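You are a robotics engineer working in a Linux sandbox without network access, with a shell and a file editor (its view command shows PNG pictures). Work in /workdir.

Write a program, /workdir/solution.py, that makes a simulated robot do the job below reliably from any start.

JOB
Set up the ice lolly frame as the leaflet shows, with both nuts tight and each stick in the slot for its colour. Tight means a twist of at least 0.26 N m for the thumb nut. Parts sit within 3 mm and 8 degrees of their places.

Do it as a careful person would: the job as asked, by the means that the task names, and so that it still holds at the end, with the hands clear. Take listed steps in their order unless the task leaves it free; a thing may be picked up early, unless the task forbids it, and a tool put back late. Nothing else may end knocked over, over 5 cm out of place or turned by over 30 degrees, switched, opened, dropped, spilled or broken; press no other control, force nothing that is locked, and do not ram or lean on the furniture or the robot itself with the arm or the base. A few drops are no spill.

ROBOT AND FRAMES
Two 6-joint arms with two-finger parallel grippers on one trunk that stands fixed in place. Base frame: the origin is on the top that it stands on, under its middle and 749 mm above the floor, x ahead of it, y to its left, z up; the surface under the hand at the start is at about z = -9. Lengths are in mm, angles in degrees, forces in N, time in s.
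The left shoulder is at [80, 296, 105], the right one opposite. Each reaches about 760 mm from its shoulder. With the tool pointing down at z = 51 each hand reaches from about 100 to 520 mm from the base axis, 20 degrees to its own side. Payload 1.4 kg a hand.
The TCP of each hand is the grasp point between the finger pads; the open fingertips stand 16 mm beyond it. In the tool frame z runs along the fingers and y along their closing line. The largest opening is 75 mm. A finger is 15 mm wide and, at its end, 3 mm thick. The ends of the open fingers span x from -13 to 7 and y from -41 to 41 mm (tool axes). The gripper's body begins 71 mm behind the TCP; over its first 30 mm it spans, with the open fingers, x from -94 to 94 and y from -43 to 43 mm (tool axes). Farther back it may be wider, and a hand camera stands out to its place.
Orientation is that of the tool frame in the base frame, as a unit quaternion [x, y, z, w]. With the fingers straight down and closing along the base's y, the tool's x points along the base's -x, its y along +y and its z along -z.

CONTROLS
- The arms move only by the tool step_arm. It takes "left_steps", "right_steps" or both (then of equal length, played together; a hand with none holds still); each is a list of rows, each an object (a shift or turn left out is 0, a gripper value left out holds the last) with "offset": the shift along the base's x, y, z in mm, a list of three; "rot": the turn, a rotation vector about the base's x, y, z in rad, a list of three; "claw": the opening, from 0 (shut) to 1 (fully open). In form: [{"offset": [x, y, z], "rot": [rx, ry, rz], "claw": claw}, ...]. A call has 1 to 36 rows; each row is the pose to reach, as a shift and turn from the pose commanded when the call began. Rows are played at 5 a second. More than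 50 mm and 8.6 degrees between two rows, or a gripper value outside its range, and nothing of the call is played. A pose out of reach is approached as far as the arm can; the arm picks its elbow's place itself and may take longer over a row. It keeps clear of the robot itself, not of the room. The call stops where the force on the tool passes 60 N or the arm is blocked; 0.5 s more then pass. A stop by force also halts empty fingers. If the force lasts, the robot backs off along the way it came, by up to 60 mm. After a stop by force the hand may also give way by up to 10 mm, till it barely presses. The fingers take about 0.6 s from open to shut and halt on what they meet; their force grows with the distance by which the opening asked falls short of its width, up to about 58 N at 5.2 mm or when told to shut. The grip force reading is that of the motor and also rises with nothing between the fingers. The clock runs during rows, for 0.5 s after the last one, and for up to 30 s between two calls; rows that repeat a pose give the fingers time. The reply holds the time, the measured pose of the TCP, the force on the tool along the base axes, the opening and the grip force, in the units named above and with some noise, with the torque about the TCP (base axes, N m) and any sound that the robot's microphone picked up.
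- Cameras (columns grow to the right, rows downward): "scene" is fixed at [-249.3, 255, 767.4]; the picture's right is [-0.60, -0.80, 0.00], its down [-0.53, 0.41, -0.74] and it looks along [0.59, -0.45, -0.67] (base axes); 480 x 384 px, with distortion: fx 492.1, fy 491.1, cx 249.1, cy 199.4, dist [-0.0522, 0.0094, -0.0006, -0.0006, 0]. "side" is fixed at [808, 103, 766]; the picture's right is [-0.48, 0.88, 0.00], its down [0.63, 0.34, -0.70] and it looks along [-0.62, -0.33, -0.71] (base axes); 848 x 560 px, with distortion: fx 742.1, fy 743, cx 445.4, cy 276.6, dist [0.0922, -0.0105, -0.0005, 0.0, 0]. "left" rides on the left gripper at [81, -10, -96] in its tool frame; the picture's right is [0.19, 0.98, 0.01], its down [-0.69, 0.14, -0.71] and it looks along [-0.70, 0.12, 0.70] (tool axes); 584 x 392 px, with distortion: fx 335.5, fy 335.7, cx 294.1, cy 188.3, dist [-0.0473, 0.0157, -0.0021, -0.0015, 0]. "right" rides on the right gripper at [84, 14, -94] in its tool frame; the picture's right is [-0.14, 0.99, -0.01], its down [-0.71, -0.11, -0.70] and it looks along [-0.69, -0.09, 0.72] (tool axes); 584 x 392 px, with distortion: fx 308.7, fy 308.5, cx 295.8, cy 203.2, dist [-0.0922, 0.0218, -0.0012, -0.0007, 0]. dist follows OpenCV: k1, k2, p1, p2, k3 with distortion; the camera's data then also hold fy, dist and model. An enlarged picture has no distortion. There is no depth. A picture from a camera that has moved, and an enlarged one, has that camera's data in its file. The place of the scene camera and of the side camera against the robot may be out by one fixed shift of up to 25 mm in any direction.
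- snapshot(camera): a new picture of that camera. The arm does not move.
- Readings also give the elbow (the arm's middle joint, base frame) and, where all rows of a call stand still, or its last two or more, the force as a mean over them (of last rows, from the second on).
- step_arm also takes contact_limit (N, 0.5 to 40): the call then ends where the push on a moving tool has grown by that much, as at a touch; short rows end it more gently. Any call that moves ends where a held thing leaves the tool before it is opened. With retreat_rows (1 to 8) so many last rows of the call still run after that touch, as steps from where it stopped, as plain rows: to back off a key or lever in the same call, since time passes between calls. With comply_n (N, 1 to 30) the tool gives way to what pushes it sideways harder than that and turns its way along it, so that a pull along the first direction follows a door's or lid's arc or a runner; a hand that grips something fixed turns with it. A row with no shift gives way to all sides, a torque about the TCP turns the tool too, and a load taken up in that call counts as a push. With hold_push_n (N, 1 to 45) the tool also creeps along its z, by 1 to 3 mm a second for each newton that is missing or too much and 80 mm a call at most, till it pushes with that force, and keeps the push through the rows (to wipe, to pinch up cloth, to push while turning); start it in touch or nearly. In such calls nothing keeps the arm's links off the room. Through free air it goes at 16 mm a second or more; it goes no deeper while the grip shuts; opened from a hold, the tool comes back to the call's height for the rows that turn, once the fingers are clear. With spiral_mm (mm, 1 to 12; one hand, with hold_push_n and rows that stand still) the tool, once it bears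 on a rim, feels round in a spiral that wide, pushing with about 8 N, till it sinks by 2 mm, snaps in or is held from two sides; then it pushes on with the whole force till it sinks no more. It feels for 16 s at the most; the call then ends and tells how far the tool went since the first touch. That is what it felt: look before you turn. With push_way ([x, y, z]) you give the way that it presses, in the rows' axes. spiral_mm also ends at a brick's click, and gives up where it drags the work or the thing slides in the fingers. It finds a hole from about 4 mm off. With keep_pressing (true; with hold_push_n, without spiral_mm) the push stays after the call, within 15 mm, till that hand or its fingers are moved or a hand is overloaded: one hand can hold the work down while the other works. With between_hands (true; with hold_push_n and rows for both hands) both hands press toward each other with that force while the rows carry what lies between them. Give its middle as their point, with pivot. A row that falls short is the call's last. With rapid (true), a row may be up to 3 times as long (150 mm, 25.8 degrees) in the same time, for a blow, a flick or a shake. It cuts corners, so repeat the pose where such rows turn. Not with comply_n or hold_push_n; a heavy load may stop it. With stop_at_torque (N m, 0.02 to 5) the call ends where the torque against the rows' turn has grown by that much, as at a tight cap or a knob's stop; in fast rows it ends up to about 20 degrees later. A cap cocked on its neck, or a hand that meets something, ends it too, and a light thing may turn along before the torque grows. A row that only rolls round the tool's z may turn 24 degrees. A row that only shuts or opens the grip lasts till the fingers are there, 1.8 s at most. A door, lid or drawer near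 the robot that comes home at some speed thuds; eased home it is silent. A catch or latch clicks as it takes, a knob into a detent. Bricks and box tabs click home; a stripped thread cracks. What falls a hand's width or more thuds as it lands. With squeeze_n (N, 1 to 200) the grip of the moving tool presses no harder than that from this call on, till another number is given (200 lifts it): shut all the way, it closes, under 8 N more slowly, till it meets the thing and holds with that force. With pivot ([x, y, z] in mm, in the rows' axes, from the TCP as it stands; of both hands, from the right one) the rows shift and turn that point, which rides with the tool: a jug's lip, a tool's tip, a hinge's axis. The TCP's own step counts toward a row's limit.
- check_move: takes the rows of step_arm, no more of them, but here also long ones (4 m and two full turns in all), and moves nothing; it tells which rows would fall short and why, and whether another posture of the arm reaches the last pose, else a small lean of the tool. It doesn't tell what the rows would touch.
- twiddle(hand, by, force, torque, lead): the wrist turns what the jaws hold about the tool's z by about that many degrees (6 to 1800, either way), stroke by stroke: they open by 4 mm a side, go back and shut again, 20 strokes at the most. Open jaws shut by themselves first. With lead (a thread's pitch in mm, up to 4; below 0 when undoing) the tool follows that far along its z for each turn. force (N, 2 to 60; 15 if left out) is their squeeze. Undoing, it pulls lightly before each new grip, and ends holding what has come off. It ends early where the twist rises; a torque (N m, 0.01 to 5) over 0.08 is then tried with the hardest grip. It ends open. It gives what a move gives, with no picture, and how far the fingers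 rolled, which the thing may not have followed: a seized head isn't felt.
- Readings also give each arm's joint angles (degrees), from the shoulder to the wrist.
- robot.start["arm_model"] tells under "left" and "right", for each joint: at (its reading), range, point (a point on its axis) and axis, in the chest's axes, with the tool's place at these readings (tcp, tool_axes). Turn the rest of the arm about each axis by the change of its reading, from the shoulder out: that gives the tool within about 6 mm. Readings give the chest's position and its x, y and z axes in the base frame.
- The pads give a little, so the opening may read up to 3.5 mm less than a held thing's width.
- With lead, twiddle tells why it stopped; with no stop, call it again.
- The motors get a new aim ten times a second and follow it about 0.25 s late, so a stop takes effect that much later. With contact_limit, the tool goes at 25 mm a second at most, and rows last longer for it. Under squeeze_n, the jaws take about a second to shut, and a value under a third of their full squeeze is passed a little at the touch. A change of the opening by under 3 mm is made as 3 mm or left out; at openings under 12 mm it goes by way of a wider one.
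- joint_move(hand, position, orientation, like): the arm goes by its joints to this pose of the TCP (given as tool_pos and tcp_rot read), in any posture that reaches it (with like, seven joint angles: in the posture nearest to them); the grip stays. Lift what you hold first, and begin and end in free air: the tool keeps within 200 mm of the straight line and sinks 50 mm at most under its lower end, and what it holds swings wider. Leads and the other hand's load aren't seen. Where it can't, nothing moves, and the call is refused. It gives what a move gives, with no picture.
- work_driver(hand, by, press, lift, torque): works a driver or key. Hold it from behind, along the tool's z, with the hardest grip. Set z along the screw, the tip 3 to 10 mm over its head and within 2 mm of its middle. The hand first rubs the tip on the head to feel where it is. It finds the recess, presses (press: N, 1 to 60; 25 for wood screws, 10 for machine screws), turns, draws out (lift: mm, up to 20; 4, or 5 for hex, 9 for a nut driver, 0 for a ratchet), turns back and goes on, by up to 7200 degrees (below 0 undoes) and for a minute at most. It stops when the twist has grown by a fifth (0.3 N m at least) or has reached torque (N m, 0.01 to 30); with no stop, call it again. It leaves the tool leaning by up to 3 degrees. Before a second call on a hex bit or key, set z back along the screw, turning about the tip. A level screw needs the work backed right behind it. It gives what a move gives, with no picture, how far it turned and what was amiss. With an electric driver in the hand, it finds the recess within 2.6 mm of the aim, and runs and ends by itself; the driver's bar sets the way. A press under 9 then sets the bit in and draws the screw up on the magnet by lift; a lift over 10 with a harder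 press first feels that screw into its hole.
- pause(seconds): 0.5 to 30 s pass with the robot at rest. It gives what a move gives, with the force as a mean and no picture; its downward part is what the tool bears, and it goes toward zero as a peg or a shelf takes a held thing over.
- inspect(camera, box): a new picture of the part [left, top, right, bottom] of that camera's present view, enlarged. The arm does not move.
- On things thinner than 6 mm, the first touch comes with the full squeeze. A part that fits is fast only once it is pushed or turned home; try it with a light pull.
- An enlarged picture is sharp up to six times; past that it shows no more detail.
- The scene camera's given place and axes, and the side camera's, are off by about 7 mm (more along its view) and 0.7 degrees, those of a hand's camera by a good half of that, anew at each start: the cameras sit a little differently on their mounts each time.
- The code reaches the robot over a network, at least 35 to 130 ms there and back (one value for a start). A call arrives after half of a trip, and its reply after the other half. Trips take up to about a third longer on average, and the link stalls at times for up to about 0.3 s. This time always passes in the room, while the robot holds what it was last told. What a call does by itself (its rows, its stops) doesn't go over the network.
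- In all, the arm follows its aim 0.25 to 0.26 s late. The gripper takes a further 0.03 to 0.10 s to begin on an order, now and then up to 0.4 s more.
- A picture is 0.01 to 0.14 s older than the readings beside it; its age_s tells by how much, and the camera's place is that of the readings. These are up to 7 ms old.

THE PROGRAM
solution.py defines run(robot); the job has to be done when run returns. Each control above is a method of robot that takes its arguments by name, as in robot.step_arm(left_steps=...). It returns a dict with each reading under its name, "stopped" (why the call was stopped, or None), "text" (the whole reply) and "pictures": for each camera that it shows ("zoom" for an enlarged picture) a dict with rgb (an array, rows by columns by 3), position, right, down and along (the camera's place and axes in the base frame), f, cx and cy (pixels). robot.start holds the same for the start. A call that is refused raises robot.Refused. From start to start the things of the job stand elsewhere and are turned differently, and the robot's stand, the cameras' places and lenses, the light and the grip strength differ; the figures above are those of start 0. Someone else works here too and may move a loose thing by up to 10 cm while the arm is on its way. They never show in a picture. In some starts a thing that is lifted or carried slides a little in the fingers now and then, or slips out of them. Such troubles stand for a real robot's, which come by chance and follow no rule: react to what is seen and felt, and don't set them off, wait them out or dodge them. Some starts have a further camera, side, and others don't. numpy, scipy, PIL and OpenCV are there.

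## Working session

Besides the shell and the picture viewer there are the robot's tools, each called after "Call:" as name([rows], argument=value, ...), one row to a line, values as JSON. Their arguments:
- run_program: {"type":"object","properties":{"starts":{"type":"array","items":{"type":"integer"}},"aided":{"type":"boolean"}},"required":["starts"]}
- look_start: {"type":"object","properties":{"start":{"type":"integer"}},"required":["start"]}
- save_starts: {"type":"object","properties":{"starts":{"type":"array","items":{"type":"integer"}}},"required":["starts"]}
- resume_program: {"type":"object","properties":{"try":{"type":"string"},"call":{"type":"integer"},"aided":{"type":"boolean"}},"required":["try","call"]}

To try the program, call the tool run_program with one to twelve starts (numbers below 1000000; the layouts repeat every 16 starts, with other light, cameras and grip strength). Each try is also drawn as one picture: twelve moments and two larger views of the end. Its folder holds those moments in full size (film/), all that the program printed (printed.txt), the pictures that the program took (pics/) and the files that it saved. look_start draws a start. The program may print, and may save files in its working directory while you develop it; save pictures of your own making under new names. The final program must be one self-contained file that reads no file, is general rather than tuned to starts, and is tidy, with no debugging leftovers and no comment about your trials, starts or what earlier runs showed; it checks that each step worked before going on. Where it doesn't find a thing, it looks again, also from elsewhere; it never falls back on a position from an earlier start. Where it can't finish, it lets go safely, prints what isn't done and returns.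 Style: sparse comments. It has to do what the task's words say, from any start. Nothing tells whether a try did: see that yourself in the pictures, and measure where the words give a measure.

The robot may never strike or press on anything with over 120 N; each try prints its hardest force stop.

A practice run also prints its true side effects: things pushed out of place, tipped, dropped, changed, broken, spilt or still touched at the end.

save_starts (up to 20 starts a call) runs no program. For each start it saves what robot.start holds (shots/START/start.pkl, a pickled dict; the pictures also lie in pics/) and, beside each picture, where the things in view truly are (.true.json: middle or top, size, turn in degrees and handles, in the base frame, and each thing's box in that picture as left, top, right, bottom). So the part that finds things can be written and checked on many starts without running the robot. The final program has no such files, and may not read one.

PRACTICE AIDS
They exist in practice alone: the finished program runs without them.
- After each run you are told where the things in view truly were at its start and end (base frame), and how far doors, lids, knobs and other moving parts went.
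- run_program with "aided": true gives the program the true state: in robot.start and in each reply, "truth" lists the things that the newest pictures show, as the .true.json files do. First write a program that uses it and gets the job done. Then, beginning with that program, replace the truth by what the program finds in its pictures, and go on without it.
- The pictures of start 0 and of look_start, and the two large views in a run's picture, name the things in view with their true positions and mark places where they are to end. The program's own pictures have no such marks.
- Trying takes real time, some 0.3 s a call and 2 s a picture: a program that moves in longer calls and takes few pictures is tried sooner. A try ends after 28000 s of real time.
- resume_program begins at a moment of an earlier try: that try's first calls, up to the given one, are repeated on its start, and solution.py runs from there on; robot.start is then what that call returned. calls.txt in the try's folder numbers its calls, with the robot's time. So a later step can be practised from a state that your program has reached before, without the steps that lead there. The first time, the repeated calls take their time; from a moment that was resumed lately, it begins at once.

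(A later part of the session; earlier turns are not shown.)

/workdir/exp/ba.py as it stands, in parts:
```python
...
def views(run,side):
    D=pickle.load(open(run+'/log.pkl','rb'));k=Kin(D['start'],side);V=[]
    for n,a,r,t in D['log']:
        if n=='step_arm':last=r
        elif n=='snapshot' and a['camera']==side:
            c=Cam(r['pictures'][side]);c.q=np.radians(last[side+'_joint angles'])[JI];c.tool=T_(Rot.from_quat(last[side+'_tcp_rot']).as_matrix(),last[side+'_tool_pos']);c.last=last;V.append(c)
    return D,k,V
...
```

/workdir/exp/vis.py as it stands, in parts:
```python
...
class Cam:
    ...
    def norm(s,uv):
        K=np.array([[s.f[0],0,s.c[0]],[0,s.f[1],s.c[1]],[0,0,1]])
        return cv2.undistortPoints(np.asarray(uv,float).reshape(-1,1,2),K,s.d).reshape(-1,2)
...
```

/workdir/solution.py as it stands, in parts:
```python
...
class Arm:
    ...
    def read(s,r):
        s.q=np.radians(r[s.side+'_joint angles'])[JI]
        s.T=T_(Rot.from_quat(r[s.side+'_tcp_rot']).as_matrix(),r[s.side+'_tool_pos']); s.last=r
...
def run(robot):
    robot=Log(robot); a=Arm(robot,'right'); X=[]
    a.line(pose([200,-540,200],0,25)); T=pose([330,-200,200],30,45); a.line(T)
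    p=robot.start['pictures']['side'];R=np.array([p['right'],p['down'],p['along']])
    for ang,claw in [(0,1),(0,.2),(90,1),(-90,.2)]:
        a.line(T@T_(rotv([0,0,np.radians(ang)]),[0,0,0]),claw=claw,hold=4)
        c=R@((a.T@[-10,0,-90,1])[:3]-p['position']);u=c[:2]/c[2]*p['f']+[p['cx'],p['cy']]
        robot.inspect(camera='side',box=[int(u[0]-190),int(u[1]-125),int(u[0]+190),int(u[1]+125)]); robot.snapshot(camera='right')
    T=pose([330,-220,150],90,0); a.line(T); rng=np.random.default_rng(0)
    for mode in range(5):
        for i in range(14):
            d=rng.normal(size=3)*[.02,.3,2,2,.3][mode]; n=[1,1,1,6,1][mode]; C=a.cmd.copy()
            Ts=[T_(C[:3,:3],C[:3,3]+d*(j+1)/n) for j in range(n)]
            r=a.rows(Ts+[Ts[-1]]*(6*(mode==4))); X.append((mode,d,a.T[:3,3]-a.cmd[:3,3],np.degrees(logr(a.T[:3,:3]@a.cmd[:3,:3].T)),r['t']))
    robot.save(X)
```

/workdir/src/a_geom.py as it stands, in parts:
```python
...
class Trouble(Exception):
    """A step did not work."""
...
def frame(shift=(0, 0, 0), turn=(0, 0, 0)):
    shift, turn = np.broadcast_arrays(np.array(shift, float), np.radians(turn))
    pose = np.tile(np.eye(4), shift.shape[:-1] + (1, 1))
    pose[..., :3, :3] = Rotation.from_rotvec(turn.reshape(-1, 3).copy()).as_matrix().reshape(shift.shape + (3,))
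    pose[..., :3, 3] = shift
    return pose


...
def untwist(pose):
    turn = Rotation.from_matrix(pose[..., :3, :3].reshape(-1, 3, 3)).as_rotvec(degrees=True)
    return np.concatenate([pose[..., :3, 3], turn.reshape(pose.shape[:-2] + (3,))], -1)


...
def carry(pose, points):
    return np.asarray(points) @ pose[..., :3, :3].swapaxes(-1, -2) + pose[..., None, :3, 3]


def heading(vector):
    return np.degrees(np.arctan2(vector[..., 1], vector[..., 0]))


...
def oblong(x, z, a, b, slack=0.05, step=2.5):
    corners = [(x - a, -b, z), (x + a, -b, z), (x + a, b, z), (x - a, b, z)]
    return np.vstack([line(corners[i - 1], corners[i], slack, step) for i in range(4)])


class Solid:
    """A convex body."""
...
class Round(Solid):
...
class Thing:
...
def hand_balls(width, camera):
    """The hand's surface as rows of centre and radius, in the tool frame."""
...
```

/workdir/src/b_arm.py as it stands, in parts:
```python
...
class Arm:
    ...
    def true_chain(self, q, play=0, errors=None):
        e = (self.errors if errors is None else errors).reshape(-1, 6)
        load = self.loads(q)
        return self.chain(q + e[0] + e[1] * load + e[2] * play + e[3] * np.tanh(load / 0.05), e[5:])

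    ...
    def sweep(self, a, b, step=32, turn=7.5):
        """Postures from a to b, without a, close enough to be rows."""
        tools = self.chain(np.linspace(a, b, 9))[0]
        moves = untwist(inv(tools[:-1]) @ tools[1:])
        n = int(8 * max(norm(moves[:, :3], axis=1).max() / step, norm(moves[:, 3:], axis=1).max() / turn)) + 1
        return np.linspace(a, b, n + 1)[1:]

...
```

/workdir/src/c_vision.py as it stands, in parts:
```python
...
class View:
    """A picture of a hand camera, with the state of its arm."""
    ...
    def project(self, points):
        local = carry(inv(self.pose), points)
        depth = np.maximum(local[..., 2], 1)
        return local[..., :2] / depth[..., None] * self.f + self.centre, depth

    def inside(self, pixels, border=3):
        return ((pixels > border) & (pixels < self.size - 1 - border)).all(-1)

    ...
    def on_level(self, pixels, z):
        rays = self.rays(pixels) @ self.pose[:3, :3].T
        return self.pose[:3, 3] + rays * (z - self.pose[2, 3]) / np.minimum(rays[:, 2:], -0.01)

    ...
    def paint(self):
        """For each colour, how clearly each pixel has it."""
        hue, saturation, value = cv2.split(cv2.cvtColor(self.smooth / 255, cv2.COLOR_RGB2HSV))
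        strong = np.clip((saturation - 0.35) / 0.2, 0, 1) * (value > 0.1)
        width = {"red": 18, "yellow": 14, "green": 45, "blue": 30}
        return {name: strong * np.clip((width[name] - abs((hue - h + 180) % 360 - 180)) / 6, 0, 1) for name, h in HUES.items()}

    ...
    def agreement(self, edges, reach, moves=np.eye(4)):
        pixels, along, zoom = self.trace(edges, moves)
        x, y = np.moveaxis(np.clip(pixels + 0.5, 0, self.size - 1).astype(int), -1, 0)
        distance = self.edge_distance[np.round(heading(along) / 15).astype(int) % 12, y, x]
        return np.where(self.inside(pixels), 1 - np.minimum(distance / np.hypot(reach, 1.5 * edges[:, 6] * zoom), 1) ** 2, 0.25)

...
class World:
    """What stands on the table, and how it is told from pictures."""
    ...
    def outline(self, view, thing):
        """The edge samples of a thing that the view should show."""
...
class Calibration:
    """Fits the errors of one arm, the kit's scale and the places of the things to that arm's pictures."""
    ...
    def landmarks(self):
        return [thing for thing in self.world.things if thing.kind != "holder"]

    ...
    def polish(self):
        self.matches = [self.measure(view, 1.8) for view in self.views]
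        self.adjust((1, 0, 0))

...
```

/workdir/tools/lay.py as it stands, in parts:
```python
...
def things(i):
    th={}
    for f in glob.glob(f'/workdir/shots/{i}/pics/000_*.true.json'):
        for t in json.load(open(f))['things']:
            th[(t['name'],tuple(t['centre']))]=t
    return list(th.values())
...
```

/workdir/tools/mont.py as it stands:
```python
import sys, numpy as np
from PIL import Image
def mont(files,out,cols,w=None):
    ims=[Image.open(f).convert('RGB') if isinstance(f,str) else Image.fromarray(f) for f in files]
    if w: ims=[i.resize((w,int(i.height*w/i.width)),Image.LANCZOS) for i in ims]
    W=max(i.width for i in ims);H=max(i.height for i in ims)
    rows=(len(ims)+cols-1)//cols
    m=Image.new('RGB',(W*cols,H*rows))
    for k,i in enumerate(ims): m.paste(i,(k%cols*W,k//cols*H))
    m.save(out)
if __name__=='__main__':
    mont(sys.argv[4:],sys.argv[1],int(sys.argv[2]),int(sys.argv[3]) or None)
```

```bash
cd /workdir; cat > src/d_motion.py <<'E'


# ---------------------------------------------------------------- free motion

TRUNK = [Round(0, 80, 60), Solid([(x + dx, dy, z) for x, z in ((-10, 80), (-110, 500)) for dx in (-35, 35) for dy in (-30, 30)])]


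class Mover:
    """Moves the arms clear of the things, the robot and each other."""

    def __init__(self, world, arms):
        self.world, self.arms = world, arms
        self.postures = world.random.uniform((-115, -45, 35, 25, 35, -112), (115, 55, 150, 85, 145, 112), (9000, 6))
        self.visited = {arm: [arm.q] for arm in arms}

    def balls(self, arm, width, load=None):
        balls = hand_balls(width, arm.mount[:3, 3])
        thing, in_hand = load or (arm.held, arm.in_hand)
        if thing:
            points = np.vstack([part for solid in thing.solids for part in (solid.corners[::2], solid.fixed[::3, :3])])
            balls = np.vstack([balls, np.c_[carry(in_hand, points * self.world.scale), np.zeros(len(points))]])
        return balls

    def clearance(self, arm, q, balls, ignore=()):
        """For each posture, the least distance from the balls to anything but the table."""
        tools, _, joints = arm.true_chain(q)
        points, radii = carry(tools, balls[:, :3]), np.tile(balls[:, 3], (len(q), 1))
        gaps = np.full(radii.shape, 30.0)
        bodies = [(self.world.placing(t), t.solids) for t in self.world.things if t is not arm.held and t not in ignore]
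        bodies += [(np.eye(4), TRUNK)] + [(frame((*a.points[0, :2], 0)), ARM_FOOT) for a in self.arms]
        for placing, solids in bodies:
            corners = carry(placing, np.vstack([solid.corners for solid in solids]))
            near = np.maximum(corners.min(0) - points, points - corners.max(0)).max(-1) < radii + 30
            local = carry(inv(placing), points[near])
            gaps[near] = np.minimum(gaps[near], np.min([solid.distance(local) for solid in solids], 0) - radii[near])
        gaps = gaps.min(1)
        other = next(a for a in self.arms if a is not arm)
        tool, _, bends = other.true_chain(other.q)
        limbs = [(joints[:, 1:2], joints[:, 2:3], 38), (bends[1], bends[2], 60), (bends[2], bends[3], 70),
                 (bends[3], tool[:3, 3], 110)]
        for a, b, radius in limbs:
            part = np.clip(((points - a) * (b - a)).sum(-1, keepdims=True) / ((b - a) ** 2).sum(-1, keepdims=True), 0, 1)
            gaps = np.minimum(gaps, (norm(points - a - part * (b - a), axis=-1) - radius - radii).min(1))
        return gaps

    def headroom(self, arm, q, balls):
        """Height of the lowest ball, and the distance kept from the row of leaning leaflets."""
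        points = carry(arm.true_chain(q)[0], balls[:, :3])
        leaflets = self.world.all("leaflet")
        local = carry(inv(leaflets[0].pose if leaflets else frame((320, 0, 0), (0, 0, -90))), points)
        beside = np.clip(abs(local[..., 0]) - 300, 0, 80) * bool(leaflets)
        ahead = 0.5 * local[..., 2] - 0.87 * (local[..., 1] + beside)
        return (points[..., 2] - balls[:, 3]).min(-1), (ahead - balls[:, 3]).min(-1)

    def lookouts(self, arm):
        """Postures that are well above everything."""
        height, ahead = self.headroom(arm, self.postures, self.balls(arm, arm.width)[::-3])
        return self.postures[(height > (150 if arm.calibrated else 170)) & (ahead > 20)]

    def route(self, arm, goal, width):
        balls = self.balls(arm, max(arm.width, width or 0))
        ends = np.array([arm.aim, goal])
        wanted = np.minimum((14, 120, 10), np.min([self.clearance(arm, ends, balls), *self.headroom(arm, ends, balls)], 1) - 2)

        def free(a, b):
            path = arm.sweep(a, b, 10, 3)
            return (np.min([self.clearance(arm, path, balls), *self.headroom(arm, path, balls)], 1) > wanted).all()

        if free(*ends):
            return [goal]
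        for spread in (8, 16, 30):
            shifts = self.world.random.normal(size=(40, 6)) * spread * (0.3, 1, 1, 1, 1, 0.6) + spread * np.array([0, -1, 0, -1, 0, 0])
            for shift in shifts[np.argsort(norm(shifts, axis=1))]:
                for stops in (ends.mean(0)[None] + shift, ends + shift):
                    stops = [ends[0], *np.clip(stops, arm.limits[0] + 2, arm.limits[1] - 2), goal]
                    if all(free(a, b) for a, b in zip(stops, stops[1:])):
                        return stops[1:]
        raise Trouble(f"no free way for the {arm.side} arm")

    def travel(self, arm, goal, width=None):
        stops = [arm.aim, *self.route(arm, goal, width)]
        pace = (22, 5.5) if arm.held else (32, 7.5)
        path = np.vstack([arm.aim] + [arm.sweep(a, b, *pace) for a, b in zip(stops, stops[1:])])
        eased = np.vstack([0.7 * path[0] + 0.3 * path[1], path[1:-1], 0.3 * path[-2] + 0.7 * goal, goal])
        if stopped := arm.run(eased, width):
            raise Trouble(f"the {arm.side} arm was stopped: {stopped}")
        if abs(arm.q - goal).max() > 4:
            note("short", arm.q, goal, arm.reply["text"][:200])  #D
            arm.aim = arm.q.copy()
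            raise Trouble(f"the {arm.side} arm fell short")

    def draw_back(self, arm):
        """Lifts the hand and draws it toward its own shoulder."""
        folded = np.array([arm.q[0], -20, 95, 72, 90, arm.q[5]])
        if stopped := arm.run(arm.sweep(arm.aim, folded, 20), 0):
            raise Trouble(f"the {arm.side} arm was stopped: {stopped}")

    def park(self, arm):
        self.travel(arm, np.array([-20.0, -25, 100, 72, 90, 0]))

    def vantage(self, arm, points, weights=1.0, novelty=0.3):
        """Goes where the camera shows most of the points, from a new side if it can, and looks."""
        postures, lens = self.lookouts(arm), arm.lens
        cameras = arm.true_chain(postures)[0] @ arm.eye()
        local = carry(inv(cameras), points)
        flat, distance = local[..., :2] / np.maximum(local[..., 2:], 1), norm(local, axis=-1)
        tip = carry(inv(arm.eye()), [(0, 0, 22)])[0]
        seen = (abs(flat) * lens["f"] < np.array(lens["rgb"].shape[1::-1]) / 2 - 20).all(-1)
        seen &= abs(flat[..., 0] - tip[0] / tip[2]) > 0.07 + 0.7 * (flat[..., 1] - tip[1] / tip[2])
        steep = (cameras[:, None, 2, 3] - points[:, 2]) / distance
        worth = seen * np.minimum(1, 380 / distance) ** 2 * np.minimum(1, steep / 0.65) ** 2
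        weights = np.broadcast_to(weights, len(points))
        apart = norm((postures[:, None] - self.visited[arm]) / (40, 30, 30, 20, 25, 60), axis=-1)
        marks = worth @ weights / max((worth @ weights).max(), 1e-6) + novelty * np.minimum(apart.min(1) / 3, 1)
        marks -= abs(postures - arm.q).max(1) / 1500
        best = postures[np.argsort(-marks)[:60]]
        best = best[self.clearance(arm, best, self.balls(arm, arm.width)) > 25]
        if not len(best):
            raise Trouble(f"the {arm.side} arm has nowhere to look from")
        self.visited[arm].append(best[0])
        self.travel(arm, best[0], None if arm.held else 0)
        return arm.look()
E
sed -i 's/^TRUNK = \(.*\)$/TRUNK = \1\nARM_FOOT = [block(38, 102, 0, 20), Round(20, 150, 48)]/' src/d_motion.py
cat > src/e_survey.py <<'E'


# ---------------------------------------------------------------- finding the parts

KIT = [("mould", None, 6), ("nut", None, 2)] + [("stick", colour, 2) for colour in COLOURS]


def on_table(shift, yaw):
    return (*np.broadcast_to(shift, 2), 0.01, 0.01, 0.01, yaw)


def table_grid(centre, radius, step):
    steps = np.arange(-radius, radius + 1, step)
    return np.stack(np.meshgrid(centre[0] + steps, centre[1] + steps, 0), -1)[:, :, 0]


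class Survey:
    def __init__(self, world, mover):
        self.world, self.mover = world, mover

    def blue_bar(self, view):
        """Pose and length of the longest blue bar on the table."""
        mask = np.uint8((view.paint["blue"] > 0.5) & view.clear)
        bars = [(0, None)]
        for contour in cv2.findContours(mask, cv2.RETR_EXTERNAL, cv2.CHAIN_APPROX_NONE)[0]:
            (x, y), (a, b), angle = cv2.minAreaRect(np.float32(view.on_level(contour[:, 0], 8)[:, :2]))
            if 35 < min(a, b) < 85 and 110 < max(a, b) < 430 and norm(view.pose[:2, 3] - (x, y)) < 420 and len(contour) > 150:
                bars.append((max(a, b), frame((x, y, 0), (0, 0, (angle + 90 * (a < b)) % 180 - 180))))
        return max(bars, key=lambda bar: bar[0])

    def find_rack(self):
        """Scans the table for the rack and starts the calibration of the arm that saw it."""
        for spot in [(x, y) for x in (220, 350) for y in (-190, 190, -20, 20, -430, 430)]:
            arm = min(self.mover.arms, key=lambda a: norm(a.points[0, :2] - spot))
            points = table_grid(spot, 160, 40).reshape(-1, 3) * (0.5, 1, 1) + (spot[0] / 2, 0, 0)
            for _ in range(3):
                view = self.mover.vantage(arm, points, novelty=0.1)
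                length, pose = self.blue_bar(view)
                note("blue bar", length)  #D
                if pose is None:
                    break
                points = carry(pose, oblong(0, 0, 210, 45, step=30)[:, :3])
                ends = view.project(carry(pose, [(end * (length / 2 + 10), 0, 8) for end in (-1, 1)]))[0]
                if length > 240 and (view.inside(ends) & view.at(view.clear, ends)).all():
                    self.world.things = [Thing("rack", pose)]
                    calibration = Calibration(self.world, arm, anchored=False)
                    if calibration.add(view):
                        return calibration
                    self.world.things = []
        raise Trouble("the rack was not found")

    def study(self, calibration, points, count, novelty=0.5):
        for _ in range(2 * count + 2):
            count -= calibration.add(self.mover.vantage(calibration.arm, points, novelty=novelty))
            if count == 0:
                return
        raise Trouble(f"the {calibration.arm.side} arm could not be calibrated")

    def find_large(self, calibration, kind, guess):
        world = self.world
        for spread in (30, 30, 60, 60, 100, 100):
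            thing = Thing(kind, guess)
            views = sorted(calibration.views, key=lambda view: -len(world.outline(view, thing)))[:3]
            quality = world.fit(views, thing, on_table(spread, 4 + spread / 10))
            note("large", kind, quality, untwist(thing.pose))  #D
            if quality > 0.55:
                world.things.append(thing)
                calibration.polish()
                return thing
            self.study(calibration, carry(guess, oblong(0, 20, 150 + spread, 30 + spread, step=30)[:, :3]), 1)
        raise Trouble(f"the {kind} was not found")

    def find_round(self, views, kind, grid):
        """Upright moulds or nuts that are not known yet, best first."""
        world, found = self.world, []
        for spot in world.spots(views, kind, None, grid)[:24]:
            taken = [t for t in world.things + [t for _, t in found] if t.kind in ("mould", "nut")]
            if all(norm(t.pose[:2, 3] - spot[:2]) > 22 for t in taken):
                thing = Thing(kind, frame(spot))
                best = sorted(views, key=lambda v: -len(world.outline(v, thing)) / norm(v.pose[:3, 3] - spot))[:3]
                quality = world.fit(best, thing, on_table(3, 0.01))
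                note("round", kind, quality, thing.pose[:2, 3]) if quality > 0.45 else 0  #D
                if quality > 0.68:
                    found.append((quality, thing))
        return [thing for _, thing in sorted(found, key=lambda pair: -pair[0])]

    def find_sticks(self, views, grid):
        """The six sticks in a row, with their holder."""
        world = self.world
        spots = [(colour, spot) for colour in COLOURS for spot in world.spots(views, "stick", colour, grid)[:6]]
        for (_, a), (_, b) in product(spots, spots):
            if abs(norm(b - a) / world.scale - 170) > 15:
                continue
            row = [min(spots, key=lambda s: norm(s[1] - place)) for place in np.linspace(a, b, 6)]
            places = np.array([spot for _, spot in row])
            if abs(places - np.linspace(a, b, 6)).max() < 9 and sorted(colour for colour, _ in row) == sorted(COLOURS * 2):
                holder = Thing("holder", frame(places.mean(0), (0, 0, heading(b - a))))
                sticks = [Thing("stick", frame(spot + (0, 0, 6 * world.scale), (0, 0, heading(b - a) + 90)), colour)
                          for colour, spot in row]
                world.things += [holder, *sticks]
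                for stick in sticks:
                    best = sorted(views, key=lambda v: -len(world.outline(v, stick)) / norm((v.pose - stick.pose)[:3, 3]))[:4]
                    quality = world.fit(best, stick, (2.5, 2.5, 0.01, 1, 1, 4))
                    note("stick", stick, quality, untwist(stick.pose))  #D
                return

    def find_small(self, calibration):
        world, stand = self.world, self.world.all("stand")[0]
        grid = table_grid(stand.pose[:3, 3] - (70, 0, 0), 480, 4)
        cells = grid[::10, ::10].reshape(-1, 3)
        along, across, _ = carry(inv(stand.pose), cells).T
        weights = (np.exp(-((abs(along) - 270) / 130) ** 2) + 0.03) * (across < 160) * (cells[:, 0] > 0)
        cells, weights = cells[weights > 0] + (0, 0, 30), weights[weights > 0]
        for look in range(20):
            view = self.mover.vantage(calibration.arm, cells, weights, novelty=0.25)
            calibration.add(view)
            pixels, depth = view.project(cells)
            weights = weights * np.where(view.inside(pixels, 15) & view.at(view.clear, pixels) & (depth < 520), 0.4, 1)
            if look < 5 or look % 2 == 0:
                continue
            if not world.all("stick"):
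                self.find_sticks(calibration.views, grid)
            for kind, _, count in KIT[:2]:
                if missing := count - len(world.all(kind)):
                    world.things += self.find_round(calibration.views, kind, grid)[:missing]
            calibration.polish()
            if len(world.all("mould") + world.all("nut") + world.all("stick")) == 14:
                return
        raise Trouble("not all moulds, nuts and sticks were found")

    def explore(self):
        world = self.world
        calibration = self.find_rack()
        rack = world.things[0]
        self.study(calibration, carry(rack.pose, oblong(0, 0, 190, 45, step=30)[:, :3]), 3, 0.25)
        self.study(calibration, carry(rack.pose, table_grid((0, 100), 150, 30).reshape(-1, 3)), 3)
        leaflet = self.find_large(calibration, "leaflet", rack.pose @ frame((0, 265, 0)))
        stand = self.find_large(calibration, "stand", leaflet.pose @ frame((0, -150, 0)))
        self.find_large(calibration, "cover", leaflet.pose @ frame((0, -55, 0)))
        self.study(calibration, world.corners(stand)[::4], 4, 0.8)
        calibration.arm.calibrated = True
        self.find_small(calibration)
        return calibration.arm

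    def calibrate(self, arm):
        """Calibrates the second arm against the things whose places are known."""
        calibration = Calibration(self.world, arm, anchored=True)
        points = np.vstack([self.world.corners(thing)[::8] for thing in calibration.landmarks() if thing.kind != "leaflet"])
        self.study(calibration, self.world.corners(self.world.all("stand")[0])[::4], 3, 0.2)
        self.study(calibration, points, 8, 1.2)
        calibration.polish()
        arm.calibrated = True

    def read_leaflet(self, arm):
        """The sticks' colours from left to right, out of the leaflet's view from above."""
        plan = self.world.all("leaflet")[0].pose @ PLAN_VIEW
        around = carry(plan, oblong(0, 0, 55, 25, step=20)[:, :3])
        patches = carry(plan, [[(x + dx, dy, 0) for dx in (-3, -1, 1, 3) for dy in (-2, -1, 0, 1, 2)] for x in PLAN_SCALE * PLACES])
        for _ in range(5):
            self.mover.vantage(arm, around)
            view = arm.look(around)
            votes = np.array([view.at(view.paint[colour], view.project(patches)[0]).mean(1) for colour in COLOURS])
            order = [COLOURS[i] for i in votes.argmax(0)]
            note("leaflet", order, votes.max(0))  #D
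            if sorted(order) == sorted(COLOURS * 2) and (votes.max(0) > np.maximum(0.15, 0.75 * votes.sum(0))).all():
                return order
        raise Trouble("the leaflet could not be read")
E
cat > src/f_job.py <<'E'


def run(robot):
    world, arms = World(), [Arm(robot, side) for side in ("left", "right")]
    DEBUG.update(world=world, arms=arms)  #D
    mover = Mover(world, arms)
    survey = Survey(world, mover)
    for arm in arms:
        mover.draw_back(arm)
    arm = survey.explore()
    report()
    survey.read_leaflet(arm)
    mover.park(arm)
    survey.calibrate(next(a for a in arms if a is not arm))
    report()
E
cat > tools/dev.py <<'E'


import pickle, time, traceback, sys
np.set_printoptions(precision=2, suppress=True, linewidth=250)
DEBUG = dict(lines=[], log=[], snaps=[], echo=False)


def note(*a):
    s = "%d " % len(DEBUG["log"]) + " ".join("%.2f" % x if isinstance(x, (float, np.floating)) else str(x) for x in a)
    DEBUG["lines"].append(s)
    if DEBUG["echo"]:
        print(s)


def report():
    w = DEBUG["world"]
    note("scale", "%.4f" % w.scale, w.scale * 312)
    for t in w.things:
        note("  at", t, untwist(t.pose))
    for a in DEBUG["arms"]:
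        note("  cal", a.side, a.errors[:36])


class Logged:
    def __init__(s, robot):
        s.r, s.start, s.Refused = robot, robot.start, robot.Refused

    def __getattr__(s, n):
        def f(**k):
            try:
                r = getattr(s.r, n)(**k)
            except s.Refused as e:
                DEBUG["log"].append((n, k, str(e)))
                note("REFUSED", n, str(e))
                raise
            q = dict(r, pictures={c: {a: b for a, b in p.items() if a != "rgb"} for c, p in r["pictures"].items()})
            DEBUG["log"].append((n, k, q))
            if "sound" in r["text"] or "heard" in r["text"]:
                note("SOUND", [l for l in r["text"].split("\n") if "sound" in l or "heard" in l])
            return r
        return f


_view_init, _fit = View.__init__, World.fit


def _init(self, picture, arm):
    _view_init(self, picture, arm)
    self.call = len(DEBUG["log"])


def _fit2(self, views, thing, *a, **k):
    q = _fit(self, views, thing, *a, **k)
    for v in views:
        e = self.outline(v, thing)
        DEBUG["snaps"].append((v.call, len(DEBUG["log"]), str(thing), q, np.float32(v.project(e[:, :3])[0]), np.float16(v.agreement(e, 2))))
    return q


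View.__init__, World.fit, _run = _init, _fit2, run


def run(robot):
    t0, c0 = time.time(), time.process_time()
    try:
        _run(Logged(robot))
    except Exception:
        note(traceback.format_exc())
        raise
    finally:
        note("real", time.time() - t0, "cpu", time.process_time() - c0)
        if not DEBUG["echo"]:
            open("notes.txt", "w").write("\n".join(DEBUG["lines"]) + "\n")
            start = dict(robot.start, pictures={c: {a: b for a, b in p.items() if a != "rgb"} for c, p in robot.start["pictures"].items()})
            pickle.dump(dict(start=start, log=DEBUG["log"], snaps=DEBUG["snaps"]), open("log.pkl", "wb"))
E
cat > build.py <<'E'
import glob, sys
def source(final=False, extra=()):
    s = "".join(open(f).read() for f in sorted(glob.glob("/workdir/src/*.py")))
    if final:
        return "".join(l for l in s.splitlines(True) if not l.rstrip().endswith("#D"))
    return s + "".join(open(f).read() for f in extra) + open("/workdir/tools/dev.py").read()
if __name__ == "__main__":
    open("/workdir/solution.py", "w").write(source("final" in sys.argv, [a for a in sys.argv[1:] if a.endswith(".py")]))
E
cat > tools/replay.py <<'E'
import pickle, glob, sys, numpy as np
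from PIL import Image
sys.path.append('/workdir')
class End(BaseException): pass
def load(run):
    D=pickle.load(open(run+'/log.pkl','rb'))
    files=sorted([f for f in glob.glob(run+'/pics/*.png') if not f.split('/')[-1].startswith('000_')],key=lambda f:int(f.split('/')[-1].split('_')[0]))
    calls=[i+1 for i,(n,k,r) in enumerate(D['log']) if isinstance(r,dict) and r['pictures']]
    D['files']=dict(zip(calls,files)); return D
class Replay:
    class Refused(Exception): pass
    def __init__(s,run,stop=10**9): s.D=load(run); s.start=s.D['start']; s.i=0; s.stop=min(stop,len(s.D['log']))
    def __getattr__(s,n):
        def f(**k):
            if s.i>=s.stop: raise End('end')
            m,a,r=s.D['log'][s.i]; s.i+=1
            if m!=n: raise End(f'diverged at {s.i}: {n} vs {m}')
            if isinstance(r,str): raise s.Refused(r)
            return dict(r,pictures={c:dict(p,rgb=np.array(Image.open(s.D['files'][s.i]).convert('RGB'))) for c,p in r['pictures'].items()})
        return f
def replay(run,stop=10**9,new=False,echo=True,patch=None):
    import build
    src=build.source() if new else open(run+'/solution.py').read()
    open('/tmp/replayed.py','w').write(src)
    G={'__name__':'sol'}; exec(compile(src,'/tmp/replayed.py','exec'),G); G['DEBUG']['echo']=True
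    if not echo: G['note']=lambda *a:None
    if patch: patch(G)
    try: G['run'](Replay(run,stop))
    except End as e:
        print(e); tb=e.__traceback__; G['frames']={}
        while tb: G['frames'][tb.tb_frame.f_code.co_name]=tb.tb_frame.f_locals; tb=tb.tb_next
    return G
if __name__=='__main__': replay(sys.argv[1],int(sys.argv[2]) if len(sys.argv)>2 else 10**9,'new' in sys.argv)
E
cat > tools/show.py <<'E'
import sys,cv2,numpy as np
from PIL import Image
from replay import load
from mont import mont
# show.py run:call,call run:call ...   (overlays the last fits on those pictures)
ims=[]
for a in sys.argv[1:]:
    run,calls=a.split(':');D=load('/workdir/runs/'+run)
    for c in calls.split(','):
        raw=c.endswith('r');c=int(c.rstrip('r'));c=max(k for k in D['files'] if k<=c)
        im=np.array(Image.open(D['files'][c]).convert('RGB'));S=[s for s in D['snaps'] if s[0]==c]
        last={}
        for s in S:last[(s[2],tuple(np.round(s[4].mean(0)/40)) if len(s[4]) else 0)]=s
        for s in ([] if raw else last.values()):
            for u,g in zip(s[4],s[5]): cv2.circle(im,(int(u[0]*8),int(u[1]*8)),6,(0,255,0) if g>.5 else (255,0,0),-1,cv2.LINE_AA,3)
        cv2.putText(im,f'{run}:{c}',(4,385),0,.5,(255,255,0));ims.append(im)
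mont(ims,'/tmp/a.png',min(3,len(ims)) if len(ims)!=4 else 2)
E
python3 build.py
```

```text
(no output)
```

Call:
run_program(starts=[0,3], aided=true)

```text
start 0: the program crashed; ended at 67 s after 44 calls; force stops 0; side effects: none; picture: runs/007_start0/film.png
truly, at the start (base frame, mm): mould stand middle [349.0, -218.0, 46.0], turned -89.0 degrees; mould rack middle [203.0, -227.0, -4.0], turned -84.0 degrees; slotted cover middle [434.0, -215.0, -4.0], turned -90.0 degrees; lolly mould middle [214.0, -19.0, 28.0], turned -81.0 degrees; green stick middle [303.0, -448.0, 45.0], turned -87.0 degrees; lolly mould middle [349.0, 108.0, 28.0], turned -114.0 degrees; yellow stick middle [368.0, -445.0, 45.0], turned -87.0 degrees; lolly mould middle [285.0, -28.0, 28.0], turned -116.0 degrees; red stick middle [237.0, -452.0, 45.0], turned -87.0 degrees; lolly mould middle [205.0, 52.0, 28.0], turned -73.0 degrees; red stick middle [270.0, -450.0, 45.0], turned -87.0 degrees; lolly mould middle [444.0, -14.0, 28.0], turned -90.0 degrees; yellow stick middle [401.0, -443.0, 45.0], turned -87.0 degrees; lolly mould middle [394.0, 45.0, 28.0], turned -108.0 degrees; green stick middle [335.0, -446.0, 45.0], turned -87.0 degrees; thumb nut middle [378.0, -523.0, -1.0], turned -75.0 degrees
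truly, at the end (base frame, mm): mould stand middle [349.0, -218.0, 46.0], turned -89.0 degrees; mould rack middle [203.0, -227.0, -4.0], turned -84.0 degrees; slotted cover middle [434.0, -215.0, -4.0], turned -90.0 degrees; lolly mould middle [214.0, -19.0, 28.0], turned -81.0 degrees; green stick middle [303.0, -448.0, 45.0], turned -87.0 degrees; lolly mould middle [349.0, 108.0, 28.0], turned -114.0 degrees; yellow stick middle [368.0, -445.0, 45.0], turned -87.0 degrees; lolly mould middle [285.0, -28.0, 28.0], turned -116.0 degrees; red stick middle [237.0, -452.0, 45.0], turned -87.0 degrees; lolly mould middle [205.0, 52.0, 28.0], turned -73.0 degrees; red stick middle [270.0, -450.0, 45.0], turned -87.0 degrees; lolly mould middle [444.0, -14.0, 28.0], turned -90.0 degrees; yellow stick middle [401.0, -443.0, 45.0], turned -87.0 degrees; lolly mould middle [394.0, 45.0, 28.0], turned -108.0 degrees; green stick middle [335.0, -446.0, 45.0], turned -87.0 degrees; thumb nut middle [378.0, -523.0, -1.0], turned -75.0 degrees
Traceback (most recent call last):
  File "solution.py", line 1078, in run
    _run(Logged(robot))
    ~~~~^^^^^^^^^^^^^^^
  File "solution.py", line 1007, in run
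    arm = survey.explore()
  File "solution.py", line 963, in explore
    calibration = self.find_rack()
  File "solution.py", line 880, in find_rack
    raise Trouble("the rack was not found")
<run_path>.Trouble: the rack was not found

start 3: the program crashed; ended at 173 s after 77 calls; force stops 0; side effects: none; picture: runs/007_start3/film.png
truly, at the start (base frame, mm): mould stand middle [353.0, 108.0, 48.0], turned -106.0 degrees; mould rack middle [227.0, 152.0, -2.0], turned -110.0 degrees; slotted cover middle [446.0, 101.0, -2.0], turned -102.0 degrees; lolly mould middle [246.0, 366.0, 30.0], turned -114.0 degrees; red stick middle [194.0, -61.0, 46.0], turned -104.0 degrees; lolly mould middle [163.0, 368.0, 30.0], turned -127.0 degrees; green stick middle [257.0, -77.0, 46.0], turned -104.0 degrees; lolly mould middle [499.0, 304.0, 30.0], turned -112.0 degrees; yellow stick middle [320.0, -92.0, 46.0], turned -104.0 degrees; lolly mould middle [353.0, 335.0, 30.0], turned -74.0 degrees; yellow stick middle [351.0, -100.0, 46.0], turned -104.0 degrees; lolly mould middle [425.0, 300.0, 30.0], turned -117.0 degrees; green stick middle [288.0, -85.0, 46.0], turned -104.0 degrees; lolly mould middle [414.0, 388.0, 30.0], turned -83.0 degrees; red stick middle [226.0, -69.0, 46.0], turned -104.0 degrees; thumb nut middle [94.0, -75.0, 1.0], turned -116.0 degrees
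truly, at the end (base frame, mm): mould stand middle [353.0, 108.0, 48.0], turned -106.0 degrees; mould rack middle [227.0, 152.0, -2.0], turned -110.0 degrees; slotted cover middle [446.0, 101.0, -2.0], turned -102.0 degrees; lolly mould middle [246.0, 366.0, 30.0], turned -114.0 degrees; red stick middle [194.0, -61.0, 46.0], turned -104.0 degrees; lolly mould middle [163.0, 368.0, 30.0], turned -127.0 degrees; green stick middle [257.0, -77.0, 46.0], turned -104.0 degrees; lolly mould middle [499.0, 304.0, 30.0], turned -112.0 degrees; yellow stick middle [320.0, -92.0, 46.0], turned -104.0 degrees; lolly mould middle [353.0, 335.0, 30.0], turned -74.0 degrees; yellow stick middle [351.0, -100.0, 46.0], turned -104.0 degrees; lolly mould middle [425.0, 300.0, 30.0], turned -117.0 degrees; green stick middle [288.0, -85.0, 46.0], turned -104.0 degrees; lolly mould middle [414.0, 388.0, 30.0], turned -83.0 degrees; red stick middle [226.0, -69.0, 46.0], turned -104.0 degrees; thumb nut middle [94.0, -75.0, 1.0], turned -116.0 degrees
Traceback (most recent call last):
  File "solution.py", line 1078, in run
    _run(Logged(robot))
    ~~~~^^^^^^^^^^^^^^^
  File "solution.py", line 1007, in run
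    arm = survey.explore()
  File "solution.py", line 972, in explore
    self.find_small(calibration)
    ~~~~~~~~~~~~~~~^^^^^^^^^^^^^
  File "solution.py", line 959, in find_small
    raise Trouble("not all moulds, nuts and sticks were found")
<run_path>.Trouble: not all moulds, nuts and sticks were found
```

```bash
cd /workdir; cat runs/007_start0/notes.txt | cut -c1-260
```

```text
6 blue bar 293.32
8 blue bar 293.39
10 blue bar 293.34
12 blue bar 0
14 blue bar 190.67
16 blue bar 279.82
18 blue bar 279.80
20 blue bar 0
22 blue bar 158.95
24 blue bar 300.80
26 blue bar 293.33
28 blue bar 0
30 blue bar 0
32 blue bar 0
34 blue bar 0
36 blue bar 0
38 blue bar 121.97
40 blue bar 279.12
42 blue bar 279.09
44 blue bar 0
44 Traceback (most recent call last):
  File "solution.py", line 1078, in run
    _run(Logged(robot))
    ~~~~^^^^^^^^^^^^^^^
  File "solution.py", line 1007, in run
    arm = survey.explore()
  File "solution.py", line 963, in explore
    calibration = self.find_rack()
  File "solution.py", line 880, in find_rack
    raise Trouble("the rack was not found")
<run_path>.Trouble: the rack was not found

44 real 48.90 cpu 2.51
```

```bash
cd /workdir && ls && wc -l src/*.py tools/*.py
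```

```text
build.py
exp
pics
runs
shots
solution.py
src
start0
tools
  205 src/a_geom.py
  171 src/b_arm.py
  331 src/c_vision.py
  123 src/d_motion.py
  167 src/e_survey.py
   15 src/f_job.py
   75 tools/dev.py
   18 tools/lay.py
   12 tools/mont.py
   33 tools/replay.py
   17 tools/show.py
 1167 total
```

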